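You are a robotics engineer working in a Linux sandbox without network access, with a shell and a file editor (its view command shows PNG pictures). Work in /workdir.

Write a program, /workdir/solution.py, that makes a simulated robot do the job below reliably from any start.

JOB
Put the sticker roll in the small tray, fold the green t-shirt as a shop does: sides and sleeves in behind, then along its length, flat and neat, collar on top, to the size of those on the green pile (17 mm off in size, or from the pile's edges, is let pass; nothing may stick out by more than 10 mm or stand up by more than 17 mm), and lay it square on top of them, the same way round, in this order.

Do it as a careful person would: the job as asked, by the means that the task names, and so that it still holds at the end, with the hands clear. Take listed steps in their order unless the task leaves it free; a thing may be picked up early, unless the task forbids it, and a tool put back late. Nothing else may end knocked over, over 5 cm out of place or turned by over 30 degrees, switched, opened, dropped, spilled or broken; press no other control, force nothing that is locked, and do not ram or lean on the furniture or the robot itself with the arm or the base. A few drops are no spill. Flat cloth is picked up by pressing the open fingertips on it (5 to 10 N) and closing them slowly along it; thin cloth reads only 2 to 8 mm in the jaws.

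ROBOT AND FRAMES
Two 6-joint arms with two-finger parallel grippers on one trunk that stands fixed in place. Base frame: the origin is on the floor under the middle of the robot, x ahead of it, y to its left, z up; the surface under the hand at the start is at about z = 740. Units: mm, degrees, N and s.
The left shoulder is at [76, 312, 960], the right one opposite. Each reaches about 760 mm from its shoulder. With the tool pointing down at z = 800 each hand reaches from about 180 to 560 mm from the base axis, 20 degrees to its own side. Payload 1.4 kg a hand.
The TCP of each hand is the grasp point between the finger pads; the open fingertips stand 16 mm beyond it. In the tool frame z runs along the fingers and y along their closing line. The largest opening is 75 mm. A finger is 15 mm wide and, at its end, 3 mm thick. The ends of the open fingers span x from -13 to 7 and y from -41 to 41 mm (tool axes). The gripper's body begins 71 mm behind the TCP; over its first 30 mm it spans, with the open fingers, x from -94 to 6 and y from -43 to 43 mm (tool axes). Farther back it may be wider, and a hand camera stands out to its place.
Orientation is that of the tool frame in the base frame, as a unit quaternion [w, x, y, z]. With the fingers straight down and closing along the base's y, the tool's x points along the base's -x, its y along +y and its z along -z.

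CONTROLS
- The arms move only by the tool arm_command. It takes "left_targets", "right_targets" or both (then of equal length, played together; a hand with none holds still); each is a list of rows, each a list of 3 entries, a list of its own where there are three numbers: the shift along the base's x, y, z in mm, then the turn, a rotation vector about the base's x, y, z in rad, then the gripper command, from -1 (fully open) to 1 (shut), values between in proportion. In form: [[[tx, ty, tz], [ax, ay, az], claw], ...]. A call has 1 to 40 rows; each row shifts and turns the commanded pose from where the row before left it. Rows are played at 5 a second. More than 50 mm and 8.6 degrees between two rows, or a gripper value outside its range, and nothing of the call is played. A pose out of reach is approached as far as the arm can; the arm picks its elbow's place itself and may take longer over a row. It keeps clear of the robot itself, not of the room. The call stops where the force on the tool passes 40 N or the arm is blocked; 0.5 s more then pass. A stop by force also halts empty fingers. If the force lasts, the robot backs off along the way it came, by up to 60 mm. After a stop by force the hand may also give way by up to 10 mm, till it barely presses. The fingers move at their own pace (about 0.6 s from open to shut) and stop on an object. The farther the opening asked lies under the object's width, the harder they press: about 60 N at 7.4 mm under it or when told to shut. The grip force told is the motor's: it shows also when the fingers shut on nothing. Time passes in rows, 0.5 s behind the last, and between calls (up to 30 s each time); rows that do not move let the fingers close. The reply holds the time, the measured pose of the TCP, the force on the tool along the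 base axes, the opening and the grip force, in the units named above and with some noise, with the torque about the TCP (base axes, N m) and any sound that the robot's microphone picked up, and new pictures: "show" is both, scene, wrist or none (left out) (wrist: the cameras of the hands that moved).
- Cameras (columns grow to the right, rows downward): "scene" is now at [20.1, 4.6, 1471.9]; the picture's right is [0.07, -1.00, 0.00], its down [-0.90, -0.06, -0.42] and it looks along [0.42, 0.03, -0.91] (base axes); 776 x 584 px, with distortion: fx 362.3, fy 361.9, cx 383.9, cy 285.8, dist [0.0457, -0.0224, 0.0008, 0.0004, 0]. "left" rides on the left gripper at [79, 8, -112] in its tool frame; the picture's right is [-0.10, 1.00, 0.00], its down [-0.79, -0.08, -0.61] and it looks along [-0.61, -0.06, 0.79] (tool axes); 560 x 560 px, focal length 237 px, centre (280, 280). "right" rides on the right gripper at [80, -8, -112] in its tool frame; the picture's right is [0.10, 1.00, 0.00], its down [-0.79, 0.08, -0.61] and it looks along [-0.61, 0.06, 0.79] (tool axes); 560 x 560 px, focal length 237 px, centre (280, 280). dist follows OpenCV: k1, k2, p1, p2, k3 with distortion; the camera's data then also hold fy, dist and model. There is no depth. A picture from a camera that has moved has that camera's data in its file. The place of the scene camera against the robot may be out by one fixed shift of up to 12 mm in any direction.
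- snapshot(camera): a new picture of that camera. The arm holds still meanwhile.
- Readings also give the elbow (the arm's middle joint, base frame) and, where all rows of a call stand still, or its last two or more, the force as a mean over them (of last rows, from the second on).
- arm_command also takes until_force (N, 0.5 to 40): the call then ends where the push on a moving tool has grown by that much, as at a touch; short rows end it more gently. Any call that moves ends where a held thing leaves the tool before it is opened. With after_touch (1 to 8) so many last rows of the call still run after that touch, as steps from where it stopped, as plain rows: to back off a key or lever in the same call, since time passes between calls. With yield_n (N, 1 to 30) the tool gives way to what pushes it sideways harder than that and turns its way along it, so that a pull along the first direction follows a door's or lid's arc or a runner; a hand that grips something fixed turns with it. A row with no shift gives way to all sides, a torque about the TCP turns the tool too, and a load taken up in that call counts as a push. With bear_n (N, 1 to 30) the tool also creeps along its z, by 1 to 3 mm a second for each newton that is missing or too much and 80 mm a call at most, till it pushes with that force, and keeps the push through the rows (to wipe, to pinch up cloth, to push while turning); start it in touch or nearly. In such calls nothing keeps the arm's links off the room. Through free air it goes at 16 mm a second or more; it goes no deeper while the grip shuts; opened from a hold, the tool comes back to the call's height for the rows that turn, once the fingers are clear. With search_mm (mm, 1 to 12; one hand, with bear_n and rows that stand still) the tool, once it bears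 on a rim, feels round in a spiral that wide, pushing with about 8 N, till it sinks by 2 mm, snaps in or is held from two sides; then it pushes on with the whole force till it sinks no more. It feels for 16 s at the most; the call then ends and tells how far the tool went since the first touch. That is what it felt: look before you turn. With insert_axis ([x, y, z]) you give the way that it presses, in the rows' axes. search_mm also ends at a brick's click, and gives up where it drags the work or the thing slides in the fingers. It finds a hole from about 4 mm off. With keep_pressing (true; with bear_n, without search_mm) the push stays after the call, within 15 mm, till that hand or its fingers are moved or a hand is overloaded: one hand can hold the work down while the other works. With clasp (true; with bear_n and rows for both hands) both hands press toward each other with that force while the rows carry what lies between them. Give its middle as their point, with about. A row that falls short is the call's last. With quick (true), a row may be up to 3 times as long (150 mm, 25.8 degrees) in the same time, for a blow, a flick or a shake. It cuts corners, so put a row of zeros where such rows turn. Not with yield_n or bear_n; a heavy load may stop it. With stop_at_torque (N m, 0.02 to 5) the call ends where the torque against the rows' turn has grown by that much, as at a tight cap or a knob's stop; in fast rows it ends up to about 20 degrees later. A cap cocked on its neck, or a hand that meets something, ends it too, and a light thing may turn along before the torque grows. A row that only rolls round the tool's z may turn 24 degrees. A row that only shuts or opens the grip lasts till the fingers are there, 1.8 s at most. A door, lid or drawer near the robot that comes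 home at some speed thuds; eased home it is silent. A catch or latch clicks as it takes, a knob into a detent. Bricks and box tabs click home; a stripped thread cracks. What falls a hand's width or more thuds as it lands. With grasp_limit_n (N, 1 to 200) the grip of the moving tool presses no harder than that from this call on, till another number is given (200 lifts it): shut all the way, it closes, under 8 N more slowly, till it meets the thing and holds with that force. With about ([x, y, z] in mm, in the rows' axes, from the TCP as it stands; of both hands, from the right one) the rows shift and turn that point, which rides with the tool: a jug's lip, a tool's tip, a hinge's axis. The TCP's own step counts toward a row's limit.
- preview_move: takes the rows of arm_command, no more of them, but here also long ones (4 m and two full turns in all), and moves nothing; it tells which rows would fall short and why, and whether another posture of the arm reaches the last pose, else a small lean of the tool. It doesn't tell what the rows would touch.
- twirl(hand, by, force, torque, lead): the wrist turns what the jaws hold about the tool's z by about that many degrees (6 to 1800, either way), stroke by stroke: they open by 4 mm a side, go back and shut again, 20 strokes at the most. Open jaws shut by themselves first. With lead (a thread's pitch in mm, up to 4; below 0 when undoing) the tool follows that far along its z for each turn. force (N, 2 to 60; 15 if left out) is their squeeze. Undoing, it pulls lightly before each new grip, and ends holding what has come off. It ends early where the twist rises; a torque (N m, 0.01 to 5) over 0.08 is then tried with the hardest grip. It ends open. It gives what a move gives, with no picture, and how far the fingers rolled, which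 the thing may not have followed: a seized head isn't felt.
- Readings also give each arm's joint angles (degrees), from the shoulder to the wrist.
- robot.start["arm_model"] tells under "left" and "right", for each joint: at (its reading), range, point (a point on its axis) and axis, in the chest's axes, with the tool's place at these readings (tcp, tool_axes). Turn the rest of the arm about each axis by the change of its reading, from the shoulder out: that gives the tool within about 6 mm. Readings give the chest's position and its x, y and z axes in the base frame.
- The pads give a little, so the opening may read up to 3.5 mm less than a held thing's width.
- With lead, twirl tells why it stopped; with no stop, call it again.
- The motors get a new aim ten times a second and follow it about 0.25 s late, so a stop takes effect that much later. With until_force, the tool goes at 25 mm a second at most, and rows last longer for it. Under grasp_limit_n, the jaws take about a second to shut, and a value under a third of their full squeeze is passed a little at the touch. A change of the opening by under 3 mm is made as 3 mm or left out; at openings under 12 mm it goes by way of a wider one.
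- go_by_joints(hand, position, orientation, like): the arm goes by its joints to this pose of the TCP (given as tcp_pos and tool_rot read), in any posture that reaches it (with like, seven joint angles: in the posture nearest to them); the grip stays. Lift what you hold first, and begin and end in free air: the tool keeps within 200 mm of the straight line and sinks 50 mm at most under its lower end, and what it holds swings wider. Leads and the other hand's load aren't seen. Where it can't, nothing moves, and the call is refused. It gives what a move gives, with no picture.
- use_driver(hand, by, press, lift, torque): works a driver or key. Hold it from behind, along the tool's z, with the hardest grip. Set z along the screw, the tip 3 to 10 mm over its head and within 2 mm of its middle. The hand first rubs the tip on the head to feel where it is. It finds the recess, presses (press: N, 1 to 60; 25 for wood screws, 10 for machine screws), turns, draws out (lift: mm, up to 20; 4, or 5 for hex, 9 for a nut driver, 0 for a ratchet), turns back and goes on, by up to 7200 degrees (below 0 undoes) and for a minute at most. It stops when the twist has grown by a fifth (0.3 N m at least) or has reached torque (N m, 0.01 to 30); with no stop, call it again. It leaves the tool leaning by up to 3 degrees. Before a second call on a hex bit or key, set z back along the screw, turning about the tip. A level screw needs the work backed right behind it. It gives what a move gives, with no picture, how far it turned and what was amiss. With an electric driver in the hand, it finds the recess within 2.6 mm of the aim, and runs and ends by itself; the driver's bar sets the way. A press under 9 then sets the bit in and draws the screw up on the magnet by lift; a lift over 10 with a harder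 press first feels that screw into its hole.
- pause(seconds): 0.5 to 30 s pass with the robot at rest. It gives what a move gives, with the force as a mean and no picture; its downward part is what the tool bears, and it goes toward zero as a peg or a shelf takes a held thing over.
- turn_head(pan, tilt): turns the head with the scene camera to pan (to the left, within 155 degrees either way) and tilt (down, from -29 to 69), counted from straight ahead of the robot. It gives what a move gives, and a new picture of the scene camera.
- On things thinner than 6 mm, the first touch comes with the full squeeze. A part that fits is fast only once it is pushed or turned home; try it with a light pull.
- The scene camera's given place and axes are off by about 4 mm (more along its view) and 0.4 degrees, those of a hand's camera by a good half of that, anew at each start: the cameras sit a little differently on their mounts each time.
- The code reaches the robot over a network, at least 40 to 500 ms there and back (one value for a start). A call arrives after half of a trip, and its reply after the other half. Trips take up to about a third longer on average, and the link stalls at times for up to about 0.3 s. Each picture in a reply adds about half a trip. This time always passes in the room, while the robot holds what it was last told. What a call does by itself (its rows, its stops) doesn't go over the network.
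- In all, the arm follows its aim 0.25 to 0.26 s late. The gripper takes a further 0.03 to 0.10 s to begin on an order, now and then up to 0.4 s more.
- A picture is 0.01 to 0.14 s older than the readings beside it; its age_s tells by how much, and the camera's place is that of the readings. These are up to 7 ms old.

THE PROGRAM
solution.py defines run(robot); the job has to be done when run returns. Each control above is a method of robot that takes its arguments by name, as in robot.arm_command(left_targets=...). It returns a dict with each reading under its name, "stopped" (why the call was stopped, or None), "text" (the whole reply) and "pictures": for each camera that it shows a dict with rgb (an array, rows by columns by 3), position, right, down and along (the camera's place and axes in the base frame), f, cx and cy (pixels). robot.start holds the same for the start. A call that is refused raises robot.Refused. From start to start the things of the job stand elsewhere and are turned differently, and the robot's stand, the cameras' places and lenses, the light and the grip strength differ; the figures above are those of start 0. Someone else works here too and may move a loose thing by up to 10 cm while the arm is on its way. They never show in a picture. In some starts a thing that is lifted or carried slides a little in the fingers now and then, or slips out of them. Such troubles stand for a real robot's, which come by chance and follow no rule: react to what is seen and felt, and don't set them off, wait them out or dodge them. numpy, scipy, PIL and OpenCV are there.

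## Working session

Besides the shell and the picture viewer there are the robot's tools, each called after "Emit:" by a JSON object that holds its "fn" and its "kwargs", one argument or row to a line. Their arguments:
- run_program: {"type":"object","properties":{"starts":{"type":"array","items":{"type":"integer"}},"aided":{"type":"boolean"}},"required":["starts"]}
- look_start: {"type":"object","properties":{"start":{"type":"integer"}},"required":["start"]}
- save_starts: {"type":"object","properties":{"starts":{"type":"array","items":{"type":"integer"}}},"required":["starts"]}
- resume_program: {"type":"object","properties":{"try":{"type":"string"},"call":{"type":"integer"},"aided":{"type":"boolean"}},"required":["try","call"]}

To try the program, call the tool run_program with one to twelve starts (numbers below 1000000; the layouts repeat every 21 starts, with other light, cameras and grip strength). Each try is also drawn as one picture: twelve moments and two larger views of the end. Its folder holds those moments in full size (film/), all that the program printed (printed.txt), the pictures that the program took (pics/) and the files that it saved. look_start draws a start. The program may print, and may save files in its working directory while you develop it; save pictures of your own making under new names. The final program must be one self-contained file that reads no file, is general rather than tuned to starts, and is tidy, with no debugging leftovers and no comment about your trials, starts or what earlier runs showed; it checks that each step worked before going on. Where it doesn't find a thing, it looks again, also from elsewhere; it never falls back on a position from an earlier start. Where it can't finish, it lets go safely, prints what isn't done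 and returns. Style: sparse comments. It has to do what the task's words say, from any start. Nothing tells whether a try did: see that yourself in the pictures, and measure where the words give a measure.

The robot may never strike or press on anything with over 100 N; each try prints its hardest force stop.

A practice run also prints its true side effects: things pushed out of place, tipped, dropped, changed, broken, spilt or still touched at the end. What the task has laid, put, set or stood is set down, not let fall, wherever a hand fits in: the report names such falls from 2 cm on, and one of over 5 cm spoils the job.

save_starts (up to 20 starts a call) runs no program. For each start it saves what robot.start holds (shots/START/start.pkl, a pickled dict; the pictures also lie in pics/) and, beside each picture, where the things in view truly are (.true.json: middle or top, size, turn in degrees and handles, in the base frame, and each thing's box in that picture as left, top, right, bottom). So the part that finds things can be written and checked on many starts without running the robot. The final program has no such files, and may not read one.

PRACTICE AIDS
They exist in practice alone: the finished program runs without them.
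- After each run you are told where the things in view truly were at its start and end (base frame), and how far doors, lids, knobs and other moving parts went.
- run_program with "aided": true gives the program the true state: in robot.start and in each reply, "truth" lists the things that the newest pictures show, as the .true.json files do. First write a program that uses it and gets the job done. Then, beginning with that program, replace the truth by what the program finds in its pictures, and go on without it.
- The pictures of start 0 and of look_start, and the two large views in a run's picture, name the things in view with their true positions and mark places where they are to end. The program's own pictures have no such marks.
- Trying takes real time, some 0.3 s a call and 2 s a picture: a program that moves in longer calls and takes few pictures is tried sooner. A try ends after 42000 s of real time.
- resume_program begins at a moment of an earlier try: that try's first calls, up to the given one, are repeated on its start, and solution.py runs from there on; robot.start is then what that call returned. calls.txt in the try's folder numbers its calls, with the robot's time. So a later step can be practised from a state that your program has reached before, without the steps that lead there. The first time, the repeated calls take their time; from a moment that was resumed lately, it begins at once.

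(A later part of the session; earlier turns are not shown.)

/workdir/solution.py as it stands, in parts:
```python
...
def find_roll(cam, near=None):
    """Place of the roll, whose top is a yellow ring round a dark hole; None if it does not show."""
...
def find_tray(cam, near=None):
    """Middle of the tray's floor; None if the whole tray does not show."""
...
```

```bash
cd /workdir && sed -n 480,930p solution.py
```

```text
            angle += np.degrees(np.mean([b for _, b in lines]))
        hem = np.median(s[(s < start + 15) & (np.abs(t - mid) < 70)])
        centre = np.mean([a + b * hem for a, b in lines])
        self.origin = at(middle, 0) + self.u * hem + self.v * centre
        self.length -= hem
        self.s, self.t = s - hem, t - centre
        self.half = (lines[1][0] - lines[0][0] + (lines[1][1] - lines[0][1]) * (hem + 100)) / 2

    def point(self, s, t, z=CLOTH):
        return at(self.origin + self.u * s + self.v * t, z)

    def local(self, p):
        d = at(p, 0) - self.origin
        return d @ self.u, d @ self.v

    def edge_at(self, s, sign, reach=12):
        """t of the right (sign -1) or left (+1) edge at s."""
        t = self.t[np.abs(self.s - s) < reach] * sign
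        return sign * np.median(t[t > t.max() - 12])

    def top_at(self, t):
        return self.s[np.abs(self.t - t) < 3].max()


class Stack:
    """The uppermost folded shirt of a pile: middle, direction of the collar, width and length."""

    def __init__(self, cam, near, z=PILE_TOP - 4):
        layout = Layout(cam, z)
        part = layout.nearest(near)
        self.whole = part
        light = layout.colours.light
        bright = part & (light > 0.76 * np.median(light[part & layout.colours.green]))
        self.mask = largest(opened(bright, 5), 5000, 'the top of the pile')
        self.print = Print(cam, self.mask, z)
        self.spot = layout.emblem(self.mask)
        if self.spot is None:
            raise Failed('the print on the pile does not show')
        white = points(grow(self.mask, -8) & (layout.colours.hue < 0.06))
        white = white[np.abs(np.linalg.norm(white - self.spot, axis=1) - 67) < 43]
        if len(white) < 300:
            raise Failed('the lettering on the pile does not show')
        edge = outline(self.mask)
        angle = heading(self.spot - white.mean(0))
        angle = max(angle + np.arange(-25, 25, 0.5), key=lambda a: sum(
            (np.bincount(((edge @ way(a + k)[:2] + 2000) / 5).astype(int)) ** 2).sum() for k in (0, 90)))
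        middle = edge.mean(0)
        for _ in range(2):
            self.u, self.v = way(angle), way(angle + 90)
            s, t = (edge - middle) @ self.u[:2], (edge - middle) @ self.v[:2]
            body = (s > s.min() + 25) & (s < s.max() - 50)
            sides = [fit_line(s[body & half], t[body & half]) for half in (t < 0, t > 0)]
            foot = (s < s.min() + 25) & (np.abs(t) < 65)
            fold = fit_line(t[foot], s[foot])
            angle += np.degrees(sides[0][1] + sides[1][1] - fold[1]) / 3
        self.width = sides[1][0] - sides[0][0]
        self.length = s.max() - fold[0]
        if abs(self.width - PILE_WIDTH) > 50 or abs(self.length - PILE_LENGTH) > 50:
            raise Failed('the outline of the pile does not show')
        self.middle = at(middle, z) + self.u * ((s.max() + fold[0]) / 2 + 4) + self.v * ((sides[0][0] + sides[1][0]) / 2 + 2)

    def local(self, p):
        d = p[..., :2] - self.middle[:2]
        return d @ self.u[:2], d @ self.v[:2]


def skyline(s, t):
    """The farthest s for each millimetre of t from -150 to 150."""
    line = np.full(301, -200.0)
    np.maximum.at(line, np.clip(np.round(t).astype(int), -150, 150) + 150, s)
    return line


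def collar_on(cam, pile, shirt):
    """How far from the pile's middle the collar of the shirt on it ends."""
    chest = Layout(cam, pile.middle[2] + 24)
    spot = chest.emblem(chest.nearest(pile.middle))
    if spot is None:
        raise Failed("the shirt's print does not show on the pile")
    spot = pile.local(spot)
    end = spot[0] + shirt.length - shirt.local(shirt.spot)[0]
    layout = Layout(cam, pile.middle[2] + 8)
    seen = skyline(*pile.local(points(layout.nearest(pile.middle))))
    sights = np.insert(points(pile.whole), 2, pile.middle[2], 1) - cam['position']
    under = skyline(*pile.local(onto(cam['position'], sights, layout.z)))
    d = points(shirt.mask) - shirt.origin[:2]
    own = skyline(d @ shirt.u[:2] - shirt.length, d @ shirt.v[:2])[80:221]

    def misfit(place):
        s, t = place
        span = slice(80 + t, 221 + t)
        apart = np.abs(np.maximum(own + s - np.arange(-70, 71) * t / 200, under[span]) - seen[span])
        return np.minimum(apart, 10).mean() + ((s - end) / 25) ** 2 + ((t - 1.4 * spot[1]) / 30) ** 2

    s, t = min(((end + s, t) for s in range(-20, 21, 2) for t in range(-70, 71, 2)), key=misfit)
    return (end - 8 + s) / 2


def shoulders_on(cam, pile):
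    """Right and left edge of the uppermost layer near the collar, in the pile's frame."""
    s, t = np.mgrid[20:100, -150:151]
    uv = project(cam, at(pile.middle, PILE_TOP + 15) + s[..., None] * pile.u + t[..., None] * pile.v)
    colours = Colours(cv2.remap(np.ascontiguousarray(cam['rgb']), uv[..., 0], uv[..., 1], cv2.INTER_CUBIC), 1.0)
    cloth = colours.cloth()[25:60]
    if cloth.mean() < 0.3:
        raise Failed('the shirt does not show on the pile')
    # The camera sees the left edge from its side, where it lies in shade.
    lit = cloth & (colours.light[25:60] > 0.8 * np.median(colours.light[colours.green]))
    return np.percentile(-49 - np.argmin(cloth[:, 100::-1], 1), 10), np.percentile(55 + np.argmin(lit[:, 200:], 1), 60)


# ---------------------------------------------------------------- moving

GAZES = (0, 60), (0, 60), (-15, 62), (15, 62), (0, 50), (0, 68)


def claw(mm):
    return float(np.clip(1 - mm / 37.5, -1, 1))


def trailing(side, lag, before, after, gain=1.0):
    """How far friction keeps the joints, and so the fingertips, behind their command after a move."""
    J = joint_motions(side, *after)
    motion = np.linalg.lstsq(J, np.r_[after[0] - before[0], turn_between(after[1], before[1])], rcond=None)[0]
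    lag = np.clip(lag + gain * motion, -FRICTION, FRICTION)
    return lag, J @ lag


def homeward(side, tip):
    """The orientation with the fingers down and the camera toward the shoulder."""
    return tool(heading(SHOULDER[side] - tip))


class Arms:
    """Moves the fingertips in the scene camera's frame, allowing for each arm's last measured error."""

    def __init__(self, robot):
        self.robot = robot
        self.now = robot.start
        self.grip = {s: 1.0 if self.now[s + '_gripper_force'] > 20 else claw(self.width(s)) for s in SIDES}
        self.calibration = Calibration()
        self.blocks = {}
        self.gaze = None
        self.aim = {s: self.read(s) for s in SIDES}
        self.lag = {s: np.zeros(6) for s in SIDES}

    def width(self, side):
        return self.now[side + '_gripper_width']

    def read(self, side):
        w, x, y, z = self.now[side + '_tool_rot']
        R = Rotation.from_quat([x, y, z, w]).as_matrix()
        return np.array(self.now[side + '_tcp_pos']) + TIP * R[:, 2], R

    def pose(self, side):
        tip, R = self.read(side)
        error = self.calibration.error(side, tip, R)
        return tip + error[:3], spin(error[3:]) @ R

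    def view(self, side):
        """The hand camera's newest picture, the fingertips' place as read, and the error about that place."""
        tip, R = self.read(side)
        return self.now['pictures'].get(side) or self.picture(side), tip, self.calibration.error(side, tip, R, True)

    def camera(self, side):
        return moved(*self.view(side))

    def fit(self, tips, wanted, before=None, **options):
        errors = {s: self.calibration.error(s, tips[s], (before or wanted)[s]) for s in tips}
        return fit_hands(tips, wanted, errors, self.blocks.values(), before, **options)

    def ground(self, p, margin):
        """Height of the tallest thing within this margin of the place."""
        tops = [top[2] for top, u, length, width in self.blocks.values()
                if abs((p - top) @ u) < length / 2 + margin and abs((p - top) @ np.cross(UP, u)) < width / 2 + margin]
        return max(tops, default=TABLE)

    def play(self, rows, **options):
        """Plays the rows and tells how many of them were completed."""
        count = len(next(iter(rows.values())))
        show = options.pop('show', None)
        for i in range(0, count, 40):
            extra = {'show': show} if show and i + 40 >= count else {}
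            self.now = self.robot.arm_command(**{s + '_targets': r[i:i + 40] for s, r in rows.items()}, **options, **extra)
            cut = self.now['stopped'] or ''.join(re.findall(r'out of reach.*', self.now['text']))
            for s, part in rows.items():
                for shift, turn, self.grip[s] in part[i:i + 40]:
                    tip, R = self.aim[s]
                    self.aim[s] = tip + shift + TIP * (spin(turn) @ R - R)[:, 2], spin(turn) @ R
                    self.lag[s] = trailing(s, self.lag[s], (tip, R), self.aim[s])[0]
                if cut:
                    self.lag[s] = np.zeros(6)
                    self.recall(s)
            if cut:
                return i + int((re.findall(r'row (\d+)', cut) or [1])[0]) - 1
        return count

    def recall(self, side):
        """Reckons the commanded pose from the reading, where the robot has changed it by itself."""
        seen = self.read(side)
        self.aim[side] = as_read(*seen, -joint_motions(side, *seen) @ self.lag[side])

    def rows(self, route, step, turn, opening):
        """Rows through the poses of the route, and the number of rows up to each pose."""
        state, lag, reached, ends = dict(self.aim), dict(self.lag), {s: self.read(s) for s in SIDES}, []
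        rows = {s: [] for s in route[0]}
        for poses in route:
            legs = {}
            for s, pose in poses.items():
                goal = as_read(*pose, self.calibration.error(s, *pose))
                lag[s], lead = trailing(s, lag[s], reached[s], goal, 4)
                (tip0, R0), (tip, R) = state[s], as_read(*goal, -lead)
                state[s], reached[s] = (tip, R), goal
                legs[s] = tip - TIP * R[:, 2] - tip0 + TIP * R0[:, 2], turn_between(R, R0)
            n = int(max(max(np.linalg.norm(d) / step, np.degrees(np.linalg.norm(r)) / turn) for d, r in legs.values())) + 1
            for s, (d, r) in legs.items():
                rows[s] += [[(d / n).tolist(), (r / n).tolist(), self.grip[s] if opening is None else claw(opening)]] * n
            ends.append(len(rows[s]))
        return rows, ends

    def carry(self, stations, step=45.0, turn=8.0, opening=None, level=False, rest=0, **options):
        """stations: for each one the fingertips' places and the orientations wanted there."""
        for spare in (8, 13, 19, 26):
            before, route = {s: self.pose(s)[1] for s in stations[0][0]}, []
            for tips, wanted in stations:
                poses = self.fit(tips, wanted, before, level=level, spare=spare)
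                before = {s: R for s, (_, R) in poses.items()}
                route.append(poses)
            rows, ends = self.rows(route, step, turn, opening)
            preview = self.robot.preview_move(**{s + '_targets': r[:40] for s, r in rows.items()})['text']
            if spare < 26 and 'fall short' in preview:
                continue
            rows = {s: r + [[[0, 0, 0], [0, 0, 0], r[-1][2]]] * rest for s, r in rows.items()}
            done = self.play(rows, **options)
            if done >= ends[-1]:
                return
            if 'force' in (self.now['stopped'] or ''):
                raise Failed('a hand met something on its way')
            stations = [station for station, end in zip(stations, ends) if end > done]
        raise Failed('a place is out of reach')

    def move(self, poses, **options):
        self.carry([({s: p for s, (p, _) in poses.items()}, {s: R for s, (_, R) in poses.items()})], **options)

    def trace(self, side, tips, R, **options):
        self.carry([({side: tip}, {side: R}) for tip in tips], **options)

    def travel(self, poses, **options):
        """Through free air, the wrists turning the way that their joints allow."""
        legs = {}
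        for s, (tip, R) in poses.items():
            tip0, R0 = self.pose(s)
            legs[s] = tip0, tip, *(turn_between(homeward(s, p).T @ Q, np.eye(3)) for p, Q in ((tip0, R0), (tip, R)))
        n = int(max(max(np.linalg.norm(b - a) / 88, np.degrees(np.linalg.norm(q - p)) / 22)
                    for a, b, p, q in legs.values())) + 1
        stations = []
        for f in np.arange(1, n + 1) / n:
            tips = {s: a + (b - a) * f for s, (a, b, _, _) in legs.items()}
            stations.append((tips, {s: homeward(s, tips[s]) @ spin(p + (q - p) * f) for s, (_, _, p, q) in legs.items()}))
        self.carry(stations, **options)

    def nudge(self, motions, openings, **options):
        """Moves the command of each hand by a shift of its fingertips and a turn, in one row for each opening."""
        rows = {}
        for s, m in motions.items():
            m = np.r_[m, 0, 0, 0][:6] / len(openings)
            shift = m[:3] - TIP * np.cross(m[3:], self.read(s)[1][:, 2])
            rows[s] = [[shift.tolist(), m[3:].tolist(), claw(mm)] for mm in openings]
        self.play(rows, **options)

    def fingers(self, sides, openings, **options):
        self.nudge({s: np.zeros(3) for s in sides}, openings, **options)

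    def picture(self, camera):
        return self.robot.snapshot(camera=camera)['pictures'][camera]

    def locate(self, side, measure):
        """Improves the calibration by what the hand's camera shows."""
        found = measure(*self.view(side))
        if found:
            self.calibration.add(side, *self.read(side), *found)

    def touched(self, side, z):
        """Improves the calibration by the known height of what the fingertips bear on."""
        tip, R = self.read(side)
        for _ in range(3):
            self.calibration.add(side, tip, R, np.eye(6)[2:3], vec(z - tip[2]), False)

    def park(self, sides=SIDES):
        goal = {s: vec(230, 520 * np.sign(SHOULDER[s][1]), 930) for s in sides}
        sides = [s for s in sides if np.linalg.norm(self.pose(s)[0] - goal[s]) > 40]
        if not sides:
            return
        now = {s: self.pose(s) for s in sides}
        if any(tip[2] < 860 for tip, _ in now.values()):
            self.move({s: (at(tip + 40 * unit(at(SHOULDER[s] - tip, 0)) * (tip[0] > 420), max(tip[2], 880)), R)
                       for s, (tip, R) in now.items()})
        if len(now) == 2 and np.linalg.norm(now['left'][0] - now['right'][0]) < 300:
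            self.move({s: (self.pose(s)[0] + way(90) * 90 * np.sign(SHOULDER[s][1]), self.pose(s)[1]) for s in sides})
        self.travel({s: (goal[s], tool(180 + 10 * np.sign(goal[s][1]))) for s in sides})

    def look(self, find):
        """What `find` makes of a picture of the scene camera with the arms aside, from other directions too if need be."""
        self.park()
        for pan, tilt in GAZES:
            if (pan, tilt) != self.gaze:
                self.now, self.gaze = self.robot.turn_head(pan=pan, tilt=tilt), (pan, tilt)
            try:
                cam = self.picture('scene')
                return find(cam)
            except (Failed, ValueError) as e:
                trouble = e
        raise trouble

    def set_down(self):
        """Lowers what the hands hold, lets it go and takes them away."""
        holding = {s: self.pose(s) for s in SIDES if self.grip[s] > 0.9 and self.width(s) > 1}
        try:
            if holding:
                drop = max(0, min(tip[2] - self.ground(tip, 30) - 25 for tip, _ in holding.values()))
                self.move({s: (tip - drop * UP, R) for s, (tip, R) in holding.items()}, step=15)
        except (Failed, self.robot.Refused) as e:
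            print(f'Could not lower the hands all the way: {e}.')
        self.fingers(SIDES, [70], grasp_limit_n=200)
        self.park()


# ---------------------------------------------------------------- the roll

ROLL_HEIGHT, TRAY_SIDE, TRAY_RIM, TRAY_FLOOR = 28.0, 110.0, TABLE + 22, TABLE + 4


def window(near, reach):
    return (GRID, GRID_SHAPE) if near is None else (near[:2] - reach, (2 * reach, 2 * reach))


def find_roll(cam, near=None):
    """Place of the roll, whose top is a yellow ring round a dark hole; None if it does not show."""
    corner, shape = window(near, 170)
    r, g, b = cv2.split(top_view(cam, TABLE + 1 + ROLL_HEIGHT, corner, shape).astype(np.float32))
    yellow = np.maximum(np.minimum(r, 1.4 * g - 0.4 * r) - b, 0)
    radius = np.hypot(*np.mgrid[-38:39, -38:39])
    bands = [np.float32((radius >= inner) & (radius < outer)) for inner, outer in ((0, 8), (15, 23), (31, 38))]
    hole, ring, around = (cv2.filter2D(np.dstack([yellow, g]), -1, band / band.sum()) for band in bands)
    score = (np.maximum(ring - np.maximum(hole, around), 0) / (ring + 50)).mean(2) * np.minimum(ring[..., 0] / 40, 1)
    best = np.unravel_index(score.argmax(), shape)
    if score[best] < (0.22 if near is None else 0.15):
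        return None
    dark = np.argwhere(yellow + g < (ring[best] + hole[best]).mean())
    return at(corner + dark[np.linalg.norm(dark - best, axis=1) < 18].mean(0), TABLE)


def find_tray(cam, near=None):
    """Middle of the tray's floor; None if the whole tray does not show."""
    corner, shape = window(near, 210)
    colours = Colours(top_view(cam, (TABLE + TRAY_RIM) / 2, corner, shape), 1.5)
    for part in map(hull, blobs(opened(colours.blue, 2), 3500)):
        middle, size, _ = cv2.minAreaRect(np.argwhere(part).astype(np.float32))
        on_table = colours.wood[grow(part, 16) & ~grow(part, 7)].mean()
        if min(size) > TRAY_SIDE - 10 and max(size) < TRAY_SIDE + 55 and on_table > (0.6 if near is None else 0.3):
            return at(corner + middle, TRAY_FLOOR)
    return None


def take_roll(arms, side, place, lean, cloth):
    """Grips the roll across, steering by the hand's camera; gives the fingertips' place from its foot, in tool axes."""
    def over(height, **options):
        R = tool(heading(SHOULDER[side] - place), lean)
        arms.move({side: (place + height * UP + R @ vec(3, 0, 9), R)}, level=True, rest=1, **options)

    arms.travel({side: (place + 130 * UP, tool(heading(SHOULDER[side] - place), lean))}, opening=75, rest=1, show='wrist')
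    arms.locate(side, lambda *view: fit_outline(*view, distance_field(cloth), CLOTH, False))
    for look in range(5):
        seen = find_roll(arms.camera(side), place)
        if seen is None:
            raise Failed('the hand does not see the roll')
        off, place = np.linalg.norm(seen - place), seen
        if look and off < 12:
            break
        over(70, show='wrist')
    else:
        raise Failed('the roll does not stay in its place')
    over(52)
    over(20, step=14, show='wrist')
    arms.fingers([side], [0], grasp_limit_n=20)
    if not 42 < arms.width(side) < 58:
        raise Failed('the fingers missed the roll')
    tip, R = arms.pose(side)
    return (tip - place) @ R


def bring_roll(arms, side, held, route, lean):
    """Carries the roll level over the places of the route."""
    tip, R = arms.pose(side)
    places, stations = [tip - R @ held], []
    for goal in route:
        places += list(np.linspace(places[-1], goal, int(np.linalg.norm(goal - places[-1]) / 60) + 2)[1:])
    for p in places:
        R = tool(heading(SHOULDER[side] - p), lean)
        stations.append(({side: at(p, max(TRAY_RIM, arms.ground(p, 95)) + 18) + R @ held}, {side: R}))
    arms.carry(stations, step=32, level=True, rest=1)
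    if arms.width(side) < 35:
        raise Failed('the roll slipped out of the fingers')


def set_roll(arms, side, held, goal):
    R = arms.pose(side)[1]
    arms.move({side: (goal - 3 * UP + R @ held, R)}, step=11, level=True, rest=1, show='wrist')


class Scene:
    """All the things of the job before the folding."""

    def __init__(self, cam):
        layout = Layout(cam)
        if len(layout.parts) < 2:
            raise Failed('the shirt and the pile do not both show')
        self.cloth = layout.parts[0]
        self.pile = Stack(cam, points(layout.parts[1]).mean(0))
        self.roll, self.tray = find_roll(cam), find_tray(cam)
        if self.roll is None or self.tray is None:
            raise Failed('the roll and the tray do not both show')


def in_tray(roll, tray):
    return roll is not None and tray is not None and np.linalg.norm((roll - tray)[:2]) < 36


def keep_off(arms, pile, tray=None):
    arms.blocks['pile'] = at(pile.middle, pile.middle[2] + 4), pile.u, PILE_LENGTH, PILE_WIDTH
    if tray is not None:
        arms.blocks['tray'] = tray + ROLL_HEIGHT * UP, way(0), TRAY_SIDE, TRAY_SIDE


def stow_roll(arms):
    """Puts the roll in the tray; where no hand reaches both, one passes it on by way of the table's middle."""
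    for _ in range(8):
        scene = arms.look(Scene)
        keep_off(arms, scene.pile, scene.tray)
        if in_tray(scene.roll, scene.tray):
            return scene
        reach = {s: np.linalg.norm((np.array([scene.roll, scene.tray]) - SHOULDER[s])[:, :2], axis=1) for s in SIDES}
        side = min(SIDES, key=lambda s: reach[s].max())
        direct = reach[side].max() < 720 and (reach[side][0] < 620 or reach[side][0] == min(r[0] for r in reach.values()))
        past_pile, detour = at(scene.pile.middle + 174 * scene.pile.u + 154 * scene.pile.v, TABLE), []
        if direct:
            goal = scene.tray
            if np.linalg.norm(past_pile - goal) < np.linalg.norm(scene.roll - goal) - 60:
                detour = [past_pile]
        else:
            side = min(SIDES, key=lambda s: reach[s][0])
```

```bash
cd /workdir && sed -n 930,1370p solution.py
```

```text
            side = min(SIDES, key=lambda s: reach[s][0])
            goal = at(min(points(grow(scene.cloth, -50))[::7], key=lambda p: np.hypot(p[0] - 440, p[1] - 40)), CLOTH)
        farthest = max(reach[side][0], np.linalg.norm((goal - SHOULDER[side])[:2]))
        lean = float(np.interp(farthest, (460, 600, 720), (0, 28, 50)))
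        try:
            held = take_roll(arms, side, scene.roll, lean, scene.cloth)
            bring_roll(arms, side, held, detour + [goal], lean)
            if direct:
                seen = find_tray(arms.camera(side), goal)
                if seen is not None and np.linalg.norm(seen - goal) > 6:
                    goal = seen if np.linalg.norm(seen - goal) > 25 else goal + 0.8 * (seen - goal)
                    bring_roll(arms, side, held, [goal], lean)
            set_roll(arms, side, held, goal)
        except Failed as e:
            print(f'Trying again: {e}.')
        arms.fingers([side], [70], grasp_limit_n=200)
        tip, R = arms.pose(side)
        arms.move({side: (tip + 70 * UP, R)}, step=25)
    raise Failed('the roll could not be brought into the tray')


# ---------------------------------------------------------------- the side folds

# Where the sides are pinched at hem and shoulder: the first from the shirt's middle, the second from the first fold.
FIRST_FOLD, SECOND_FOLD = (93, 95), (173, 188)
# The hands' way down with each side: inward of the fold line, height, roll.
FIRST_DOWN = (288, 255, 0), (250, 191, 6), (205, 138, 12), (130, 72, 25), (62, 28, 25), (15, 13, 25)
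SECOND_DOWN = (148, 130, 15), (88, 80, 15), (38, 39, 15), (7, 13, 15)
PINCH_FORCE, PINCH_OPENING = 10.0, 40


def raised(poses, height):
    return {s: (p + height * UP, R) for s, (p, R) in poses.items()}


def own_side(side, mm):
    return vec(0, mm * np.sign(SHOULDER[side][1]), 0)


def gather_up(arms, poses, opening, gather=np.zeros(3), press=True):
    """Sets the open fingertips down, closes them and lifts a little; the finger toward `gather` keeps its place."""
    sides = list(poses)
    arms.move(raised(poses, 12), level=True, opening=opening, step=20)
    above = {s: arms.pose(s) for s in sides}
    bent = {s: give(s, *above[s], PINCH_FORCE + 1 if press else 3) for s in sides}
    arms.nudge({s: at(poses[s][0], TABLE) - above[s][0] for s in sides}, [opening] * 2)
    arms.nudge({s: -bent[s] for s in sides}, [opening] * 3)
    for s in sides * press:
        arms.touched(s, TABLE + 1.5)
    options = dict(bear_n=PINCH_FORCE, insert_axis=[0, 0, -1]) if press else {}
    arms.nudge({s: gather * (opening / 2 - 2) + 0.01 * UP for s in sides}, [*np.linspace(opening, 12, 8)[1:], 0], **options)
    if arms.now['stopped']:
        bent = {s: 0 * bent[s] for s in sides}
    arms.nudge({s: bent[s] + np.r_[8 * gather + 22 * UP, 0, 0, 0] for s in sides}, [0] * 4)
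    for s in sides * press:
        arms.recall(s)


def pinch(arms, poses, shirt, opening, least, gather=np.zeros(3), looks=(50, 24)):
    """Takes the cloth with both hands, steering by their cameras; `least` is the thickness of front and back."""
    if np.linalg.norm(poses['left'][0] - poses['right'][0]) < 250:
        arms.travel({s: (p + own_side(s, 110) + 140 * UP, R) for s, (p, R) in poses.items()}, opening=opening)
    arms.travel(raised(poses, looks[0] + 25), opening=opening)
    for height in looks:
        arms.move(raised(poses, height), step=25, rest=1, level=True, show='both')
        if vacated(arms.now['pictures']['scene'], shirt.mask, shirt.z):
            raise Missed('the shirt has been moved')
        for s in SIDES:
            arms.locate(s, lambda *view: fit_outline(*view, shirt.field, shirt.z, shirt.z > CLOTH))
            if shirt.z > CLOTH:
                arms.locate(s, lambda *view: shirt.print.fit(*view, 2.5))
    for attempt in range(3):
        gather_up(arms, poses, opening, gather)
        poses = {s: (tip + 7 * gather, R) for s, (tip, R) in poses.items() if arms.width(s) < least}
        if not poses or attempt == 2:
            break
        opening = min(opening + 8, 74)
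        arms.fingers(list(poses), [opening])
    check_hold(arms, Missed)


def check_hold(arms, failure=Failed):
    for s in SIDES:
        if arms.width(s) < 1:
            raise failure(f'the {s} hand does not hold the cloth')


def fold_side(arms, shirt, sign, t_hem, t_top, goal=None):
    """Lifts the fold line till the side hangs free and lays it down with the side underneath.
    With a goal (the line's end at the hem, and its heading) the whole shirt is lifted and laid there."""
    hem, top = SIDES[::-sign]
    places = {hem: shirt.point(24, t_hem), top: shirt.point(shirt.top_at(t_top) - 17, t_top)}
    u = unit(places[top] - places[hem])
    out = np.cross(UP, u) * sign
    poses = arms.fit(places, {hem: tool(heading(-u), -12), top: tool(heading(-u), 15 if goal else 25)}, level=True, spare=12)
    pinch(arms, poses, shirt, PINCH_OPENING, 2.0 if goal else 2.7, -out)
    middle = (places[hem] + places[top]) / 2
    reach = np.linalg.norm(places[top] - middle) + 4
    shift, turn = (goal[0] + way(goal[1]) * (reach + 24) - middle, wrap(goal[1] - heading(u))) if goal else (np.zeros(3), 0)

    def centre(inward, height, share=1.0):
        outward = spin(UP * np.radians(turn * share)) @ out
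        return at(middle + shift * share - outward * (inward + PINCH_OPENING / 2 - 17), TABLE + height)

    def line(place, turned, roll=0.0):
        Q = spin(UP * np.radians(turn * turned))
        lean = spin(np.cross(UP, Q @ out) * np.radians(roll))
        return {hem: place - Q @ u * reach, top: place + Q @ u * reach}, {s: lean @ Q @ poses[s][1] for s in SIDES}

    if goal:
        a, b = centre(200, 345, 0), centre(295, 345)
        up = [line(centre(inward, height, 0), 0) for inward, height in ((70, 90), (115, 140), (160, 200))]
        arms.carry(up + [line(a + (b - a) * f, f) for f in (0, 0.25, 0.5, 0.75, 1)], step=32, rest=2)
    else:
        up = [line(centre(inward, height), 1) for inward, height in ((65, 75), (105, 120), (150, 167), (190, 175))]
        arms.carry(up, step=25, rest=3)
    check_hold(arms)
    down = [line(centre(inward, height), 1, roll) for inward, height, roll in (FIRST_DOWN if goal else SECOND_DOWN)]
    arms.carry(down, step=20)
    arms.fingers(SIDES, [30] * 2)
    arms.move({s: (tip + 50 * unit(UP - R[:, 2]), R) for s in SIDES for tip, R in [arms.pose(s)]}, step=25)


def see_shirt(arms, along=None, z=CLOTH):
    def find(cam):
        layout = Layout(cam, z)
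        return Shirt(layout, layout.nearest(vec(450, 50)), along)

    return arms.look(find)


def check_width(shirt, low, high):
    for s in (30, 120, 210):
        if not low < shirt.edge_at(s, 1) - shirt.edge_at(s, -1) < high or shirt.length < 390:
            raise Failed('a side of the shirt did not go under as it should')


def fold_first_side(arms):
    """Folds one side under and lays the shirt with its collar away from the robot; gives the shirt as it lay open."""
    shirt = see_shirt(arms)
    hem = vec(232, -35, CLOTH)
    while hem[0] < 300 and sample(shirt.table, hem[None] + (11, 95, 0))[0] > -32:
        hem += (3, -4, 0)
    fold_side(arms, shirt, -1, -FIRST_FOLD[0], -FIRST_FOLD[1], (hem - 97 * way(98), 8))
    return shirt


def fold_second_side(arms):
    shirt = see_shirt(arms, way(8))
    check_width(shirt, 205, 295)
    fold_side(arms, shirt, 1, shirt.edge_at(40, -1) + SECOND_FOLD[0], shirt.edge_at(370, -1) + SECOND_FOLD[1])


# ---------------------------------------------------------------- the pile

# The last fold: its distance from the collar, the cloth within the jaws, half the hands' distance, their line's skew.
LAST_FOLD, TUFT, APART, SKEW = 230, 77, 46, 6.5
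# The fingertips' ways against a side of the laid shirt: gap to the pile's side, height over its top.
PUSH = (26, -12), (-4, -12), (26, -12)
TUCK = (26, -12), (6, -10), (-4, 7), (-16, 8), (26, 8)


def see_pile(arms, near, z=PILE_TOP - 4):
    pile = arms.look(lambda cam: Stack(cam, near, z))
    keep_off(arms, pile)
    return pile


def push_pile(arms, pile, shift):
    """Slides the pile sideways with two fingertips at its lowest shirt."""
    across = pile.v * np.sign(shift @ pile.v)
    along = unit(shift)
    R = tool(heading(across), -14)
    touch = at(pile.middle - along * (PILE_WIDTH / 2 + 5) / (along @ across), TABLE + 8)
    start = touch - 28 * across
    del arms.blocks['pile']
    arms.travel({'right': (start + 140 * UP, R)}, opening=75, rest=1, show='both')
    if vacated(arms.now['pictures']['scene'], pile.mask, pile.middle[2]):
        raise Missed('the pile has been moved')
    if pile.middle[2] < PILE_TOP:
        arms.locate('right', lambda *view: pile.print.fit(*view, 2.5))
    arms.trace('right', [start + 40 * UP, start], R, step=25, level=True)
    arms.trace('right', [touch, touch + shift / 2, touch + shift], R, step=12, level=True)
    arms.trace('right', [start + shift, start + shift + 140 * UP], R, step=30)


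def pile_shift(pile, strip):
    """The push that brings the pile within easy reach of the left hand and leaves it clear of the shirt."""
    along = way(heading(pile.v) + np.clip(wrap(heading(vec(400, -255, 0) - pile.middle) - heading(pile.v)), -16, 16))
    for far in range(0, 400, 5):
        middle = pile.middle + far * along
        corners = [middle + pile.v * PILE_WIDTH / 2 + pile.u * k * PILE_LENGTH / 2 for k in (-1, 1)]
        gap = min(-strip.half - strip.local(corner)[1] for corner in corners)
        if gap < 40 or np.linalg.norm((middle + 122 * pile.u + 48 * pile.v - SHOULDER['left'])[:2]) < 690:
            break
    return far * along


class Hold:
    """Both hands' hold on the strip, from its two sides, along the line of the last fold."""

    def __init__(self, arms, strip):
        s = strip.length - LAST_FOLD
        edges = strip.edge_at(s, 1), strip.edge_at(s, -1)
        self.arms, self.v = arms, way(heading(strip.v) - SKEW)
        self.middle, self.half = strip.point(s, np.mean(edges), TABLE), (edges[0] - edges[1]) / 2
        self.outward = {'left': self.v, 'right': -self.v}
        self.taken = self.grips(APART, 3)

    def grips(self, apart, height):
        tips = {s: self.middle + self.outward[s] * apart + height * UP for s in SIDES}
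        wanted = {s: tool(heading(self.outward[s]), lean) for s, lean in zip(SIDES, (44, 22))}
        return self.arms.fit(tips, wanted, level=True, firm=vec(5, 1, 5))

    def turn_to(self, pile):
        return wrap(heading(pile.v) - heading(self.v))

    def station(self, centre, turn=0.0, roll=0.0):
        Q = spin(UP * np.radians(turn)) @ spin(-self.v * np.radians(roll))
        return {s: centre + Q @ self.outward[s] * APART for s in SIDES}, {s: Q @ self.taken[s][1] for s in SIDES}

    def take(self, strip):
        """Pinches up a ridge, then twice grips it afresh at its foot, to catch all the layers and the sleeves."""
        arms, rim = self.arms, self.half - 26
        pinch(arms, self.grips(rim, 3), strip, 60, 2.5, looks=(90, 45))
        for apart, opening in ((rim, 72), (APART, 52)):
            arms.move(self.grips(apart, 34), step=15, rest=1, level=True)
            arms.fingers(SIDES, [opening])
            gather_up(arms, self.grips(APART, 3), opening, press=False)
            check_hold(arms)
        self.taken = {s: arms.pose(s) for s in SIDES}

    def release(self, pile):
        """Opens with the lower fingers kept off the pile, and draws them out sideways."""
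        arms, away = self.arms, {'left': pile.v, 'right': -pile.v}
        arms.fingers(SIDES, [28] * 2)
        arms.nudge({s: 9 * y * np.sign(y[2]) + 6 * UP for s in SIDES for y in [arms.pose(s)[1][:, 1]]}, [46] * 2)
        now = {s: arms.pose(s) for s in SIDES}
        arms.carry([({s: now[s][0] + out * away[s] + up * UP for s in SIDES}, {s: now[s][1] for s in SIDES})
                    for out, up in ((36, 2), (72, 4), (87, 70))], step=20)


def fold_end(pile):
    """Where the fingertips are when the shirt lies on the pile."""
    return at(pile.middle - pile.u * (111 - TUFT), PILE_TOP + 18)


def sight_pile(arms, hold, pile):
    """Calibrates the empty hands on the pile's print, in the posture in which they will lay the shirt."""
    high, low = (hold.station(fold_end(pile) + height * UP, hold.turn_to(pile), roll)
                 for height, roll in ((110, 18), (45, 35)))
    arms.travel({s: (high[0][s] + own_side(s, 60) + 10 * UP, high[1][s]) for s in SIDES}, opening=70)
    for station in high, low:
        arms.carry([station], rest=1, show='both')
        if not vacated(arms.now['pictures']['scene'], pile.mask, pile.middle[2]):
            for s in SIDES:
                arms.locate(s, lambda *view: pile.print.fit(*view, 1.5))
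    arms.carry([high])
    arms.move({s: (high[0][s] + own_side(s, 90) + 10 * UP, arms.pose(s)[1]) for s in SIDES})


def lay_on_pile(arms, hold, pile, shirt):
    """Lifts the strip by its middle and lays both halves on the pile, the collar's on top, again till it lies square."""
    hang = LAST_FOLD - TUFT - 4
    high = at(hold.middle, PILE_TOP + hang + 12)
    arms.carry([hold.station(p) for p in (hold.middle + 60 * UP, hold.middle + 140 * UP, high)], step=24, show='scene')
    check_hold(arms)
    if vacated(arms.now['pictures']['scene'], pile.mask, pile.middle[2]):
        pile = Stack(arms.now['pictures']['scene'], pile.middle)
        keep_off(arms, pile)
    far, turn = at(pile.middle + 124 * pile.u, high[2]), hold.turn_to(pile)
    across = [hold.station(high + (far - high) * f, turn * f, 32 * f) for f in (0.25, 0.5, 0.75, 1)]
    arms.carry(across, step=22, turn=6, rest=3)
    touch, swing, forward = far - 24 * UP, 0.0, 0.0

    def lay(f, higher=0.0):
        tips, wanted = hold.station(touch + (fold_end(pile) - touch) * f + forward * pile.u + higher * UP, turn, 32 + 13 * f)
        Q, pivot = spin(UP * swing), pile.middle - 130 * pile.u
        return {s: pivot + Q @ (p - pivot) for s, p in tips.items()}, {s: Q @ R for s, R in wanted.items()}

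    for attempt, slack in enumerate((5, 7, 9, 100)):
        arms.carry([lay(f) for f in (0, 0.15, 0.3, 0.5, 0.7, 0.85, 1)], step=20, show='scene')
        cam = arms.now['pictures']['scene']
        right, left = shoulders_on(cam, pile)
        ahead, aside = collar_on(cam, pile, shirt) - PILE_LENGTH / 2 - 1, (right + left) / 2 + 3
        if abs(aside) < max(slack, min((left - right - 170) / 2, 10)) and -slack < ahead < 20 + slack:
            break
        check_hold(arms)
        arms.carry([lay(f) for f in (0.85, 0.7, 0.5, 0.3, 0.15, 0)] + [lay(0, 30)], step=24)
        swing -= 0.8 * aside / 220
        forward += 6 - ahead
        arms.carry([lay(0, 30)], step=15, rest=2)
    if ahead > 3:
        forward -= ahead
        arms.carry([lay(1)], step=10)
    hold.release(pile)
    return pile


def see_strip(arms):
    strip = see_shirt(arms, way(8), CLOTH + 5)
    check_width(strip, 135, 225)
    return strip


def fetch_pile(arms, near):
    """Slides the pile to where both hands reach it; gives its new place and how far it went."""
    strip, pile = see_strip(arms), see_pile(arms, near)
    shift = pile_shift(pile, strip)
    if np.linalg.norm(shift) <= 12:
        return pile.middle, np.zeros(3)
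    push_pile(arms, pile, shift)
    place = see_pile(arms, pile.middle + shift).middle
    if np.linalg.norm(place - pile.middle - shift) > 60:
        raise Failed('the pile did not slide as it should')
    return place, place - pile.middle


def fold_onto_pile(arms, near, shirt):
    strip, pile = see_strip(arms), see_pile(arms, near)
    hold = Hold(arms, strip)
    sight_pile(arms, hold, pile)
    hold.take(strip)
    return lay_on_pile(arms, hold, pile, shirt)


def pat_down(arms, pile, rows, places):
    R = tool(heading(-pile.v))
    spots = [at(pile.middle + s * pile.u + t * pile.v, PILE_TOP) for t in rows for s in places]
    arms.park(['left'])
    arms.travel({'right': (spots[0] + 110 * UP, R)}, opening=60)
    for spot in spots:
        arms.trace('right', [spot + 45 * UP, spot + 6 * UP], R, step=25, level=True)
        bent = give('right', *arms.pose('right'), 8)
        arms.nudge({'right': -bent}, [60] * 3)
        arms.nudge({'right': bent + np.r_[42 * UP, 0, 0, 0]}, [60] * 3)
    arms.trace('right', [spots[-1] + 110 * UP], R)


def square_up(arms, pile, stroke, places):
    """Pushes the shirt's sides flush with those of the pile."""
    for sign, deeper in ((-1, 5), (1, 0)):
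        R = tool(heading(-sign * pile.v), 8)

        def beside(s, gap, height):
            return at(pile.middle + s * pile.u + sign * (PILE_WIDTH / 2 + 7 + gap - deeper) * pile.v, PILE_TOP + height)

        arms.travel({'right': (beside(places[0], 42, 100), R)}, opening=24)
        arms.trace('right', [beside(places[0], 42, 25), beside(places[0], 42, -12)], R, step=25, level=True)
        for s in places:
            arms.trace('right', [beside(s, *point) for point in stroke], R, step=10, level=True)
        arms.trace('right', [beside(places[-1], 32, 100)], R, step=25)


def overhang(arms, pile):
    """How far the shirt reaches beyond the pile's edges: at the fold, the collar, the right and the left."""
    s, t = pile.local(outline(see_pile(arms, pile.middle, PILE_TOP + 12).mask))
    # The outline takes in some of the rounded edges that face the camera.
    rounding = vec(10, -6, 5, 0)
    return vec(-s.min(), s.max(), -t.min(), t.max()) - vec(PILE_LENGTH, PILE_LENGTH, PILE_WIDTH, PILE_WIDTH) / 2 - rounding


def neaten(arms, pile):
    """Flattens and squares the shirt; gives the most by which its size or an edge then differs from the pile's."""
    arms.park()
    pat_down(arms, pile, (70, -70), (-65, -35, 45))
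    for stroke, pushes, pats in (PUSH, (-85, 26, 70), (-65, 45)), (TUCK, (26, 70), (45,)):
        square_up(arms, pile, stroke, pushes)
        pat_down(arms, pile, (25, -25), pats)
        beyond = overhang(arms, pile)
        if beyond[2:].sum() < TOLERANCE - 2:
            break
    return np.abs(np.r_[beyond, beyond[::2] + beyond[1::2]]).max()


def push_back(arms, near, home):
    """Slides the pile, with the shirt on it, back to where it stood."""
    for attempt in range(4):
        pile = see_pile(arms, near, PILE_TOP + 12)
        s, t = pile.local(home)
        if abs(t) < 18 or attempt == 3:
            break
        shift = t * pile.v + np.clip(s, -abs(t) / 2, abs(t) / 2) * pile.u
        push_pile(arms, pile, shift)
        near = pile.middle + shift
    if np.hypot(s, t) > 45:
        raise Failed('the pile is not back in its place')


# ---------------------------------------------------------------- the job

def persist(step, arms, *args):
    for _ in range(3):
        try:
            return step(arms, *args)
        except Missed as e:
            print(f'Trying again: {e}.')
            arms.set_down()
    return step(arms, *args)


def check_roll(arms, tray):
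    def find(cam):
        seen = find_tray(cam, tray)
        if not in_tray(find_roll(cam, tray), tray if seen is None else seen):
            raise Failed('the roll does not show in the tray')

    arms.look(find)


def run(robot):
    arms = Arms(robot)
    to_do = ['putting the roll in the tray', 'folding the sides in', 'folding the shirt onto the pile', 'smoothing it',
             'leaving the pile in its place', 'the last check']
    try:
        scene = stow_roll(arms)
        to_do.pop(0)
        shirt = persist(fold_first_side, arms)
        persist(fold_second_side, arms)
        to_do.pop(0)
        near, pushed = persist(fetch_pile, arms, scene.pile.middle)
        pile = persist(fold_onto_pile, arms, near, shirt)
        to_do.pop(0)
        off = neaten(arms, pile)
        to_do.pop(0)
        persist(push_back, arms, pile.middle, pile.middle - pushed)
        to_do.pop(0)
        check_roll(arms, scene.tray)
        if off <= TOLERANCE:
            print('Done.')
        else:
            print(f'Not done in full: the shirt lies on the pile, but seems {off:.0f} mm off its size or edges.')
    except Exception as e:
        print(f'Stopped: {e}. Not done: {", ".join(to_do)}.')
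        try:
            arms.set_down()
        except (Failed, robot.Refused) as trouble:
            print(f'Could not draw the hands back: {trouble}.')
```

```bash
cd /workdir && ls runs/045_start98/pics/*scene.png | xargs -n1 basename | tr '\n' ' '; echo; ls runs/045_start96/pics/*scene.png | xargs -n1 basename | tr '\n' ' '; echo; ls runs/045_start98; sed -n 25,60p runs/045_start98/calls.txt | cut -c1-200
```

```text
000_scene.png 003_scene.png 004_scene.png 029_scene.png 057_scene.png 058_scene.png 062_scene.png 064_scene.png 086_scene.png 090_scene.png 092_scene.png 113_scene.png 114_scene.png 116_scene.png 126_scene.png 127_scene.png 128_scene.png 132_scene.png 134_scene.png 144_scene.png 146_scene.png 175_scene.png 179_scene.png 269_scene.png 270_scene.png 272_scene.png 281_scene.png 282_scene.png 
000_scene.png 005_scene.png 006_scene.png 030_scene.png 058_scene.png 059_scene.png 063_scene.png 065_scene.png 087_scene.png 091_scene.png 093_scene.png 122_scene.png 123_scene.png 125_scene.png 135_scene.png 136_scene.png 137_scene.png 141_scene.png 143_scene.png 153_scene.png 155_scene.png 184_scene.png 188_scene.png 194_scene.png 283_scene.png 320_scene.png 321_scene.png 323_scene.png 332_scene.png 333_scene.png 
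calls.txt
film
film.png
pics
printed.txt
solution.py
25 25.4 s snapshot
26 26.4 s preview_move
27 29.9 s arm_command
28 30.2 s preview_move
29 31.4 s arm_command
30 31.5 s preview_move
31 32.5 s arm_command
32 32.6 s preview_move
33 34.0 s arm_command
34 36.8 s arm_command
35 36.9 s preview_move
36 42.5 s arm_command
37 42.6 s snapshot
38 42.8 s preview_move
39 44.3 s arm_command
40 44.4 s preview_move
41 46.2 s arm_command
42 47.2 s arm_command
43 47.3 s preview_move
44 48.7 s arm_command
45 48.8 s preview_move
46 49.7 s arm_command
47 49.8 s preview_move
48 52.4 s arm_command
49 52.5 s snapshot
50 53.4 s snapshot
51 54.0 s preview_move
52 58.0 s arm_command
53 58.1 s preview_move
54 59.3 s arm_command
55 59.8 s preview_move
56 60.8 s arm_command
57 61.4 s preview_move
58 62.2 s arm_command
59 63.2 s arm_command
60 64.4 s arm_command
```

```bash
cd /workdir && cat > /tmp/tray98.py <<'E'
import sys, json, glob, os
sys.path.insert(0,'/workdir')
import numpy as np, cv2
from PIL import Image
import solution as S
def load(p):
    c=json.load(open(p[:-4]+'.json')); c['rgb']=np.array(Image.open(p).convert('RGB'))
    for k in ('position','right','down','along'): c[k]=np.array(c[k],float)
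    return c
d='runs/045_start98/pics/'
for p in sorted(glob.glob(d+'*scene.png')):
    c=load(p)
    t=S.find_tray(c); r=S.find_roll(c)
    print(os.path.basename(p), None if t is None else t[:2].round(), None if r is None else r[:2].round())
def sheet(d,names,out):
    ims=[]
    for n in names:
        im=cv2.imread(d+n+'.png'); im=cv2.resize(im,(int(im.shape[1]*450/im.shape[0]),450))
        pad=np.zeros((450,600,3),np.uint8); pad[:,:im.shape[1]]=im[:,:600]
        cv2.putText(pad,n,(5,20),0,0.7,(0,0,255),2); ims.append(pad)
    cv2.imwrite(out,np.vstack([np.hstack(ims[:3]),np.hstack(ims[3:6])]))
sheet(d,['004_scene','029_scene','038_right','044_right','048_right','057_scene'],'/tmp/s98.png')
sheet('runs/045_start96/pics/',['137_scene','184_scene','188_scene','194_scene','283_scene','333_scene'],'/tmp/s96.png')
E
python3 /tmp/tray98.py
```

```text
000_scene.png None [500. 197.]
003_scene.png [ 645. -520.] [499. 197.]
004_scene.png [ 645. -520.] [500. 196.]
029_scene.png [ 645. -520.] [436.  36.]
057_scene.png [ 661. -518.] [ 671. -519.]
058_scene.png [ 661. -518.] [ 671. -519.]
062_scene.png None None
064_scene.png None [ 670. -519.]
086_scene.png [ 661. -518.] [ 671. -519.]
090_scene.png [ 661. -518.] [ 671. -519.]
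092_scene.png [ 661. -518.] [ 671. -519.]
113_scene.png [ 661. -518.] [ 671. -519.]
114_scene.png [ 662. -518.] [ 671. -519.]
116_scene.png [ 661. -518.] [ 671. -519.]
126_scene.png [ 661. -518.] [ 671. -519.]
127_scene.png [ 662. -518.] [ 671. -519.]
128_scene.png [ 661. -518.] [ 671. -519.]
132_scene.png None [ 671. -519.]
134_scene.png [ 661. -518.] [ 671. -519.]
144_scene.png None None
146_scene.png None None
175_scene.png None None
179_scene.png [ 661. -518.] [ 671. -519.]
269_scene.png [ 661. -518.] [ 671. -519.]
270_scene.png [ 662. -518.] [ 671. -519.]
272_scene.png None None
281_scene.png [ 661. -518.] [ 671. -519.]
282_scene.png [ 661. -518.] [ 671. -519.]
```

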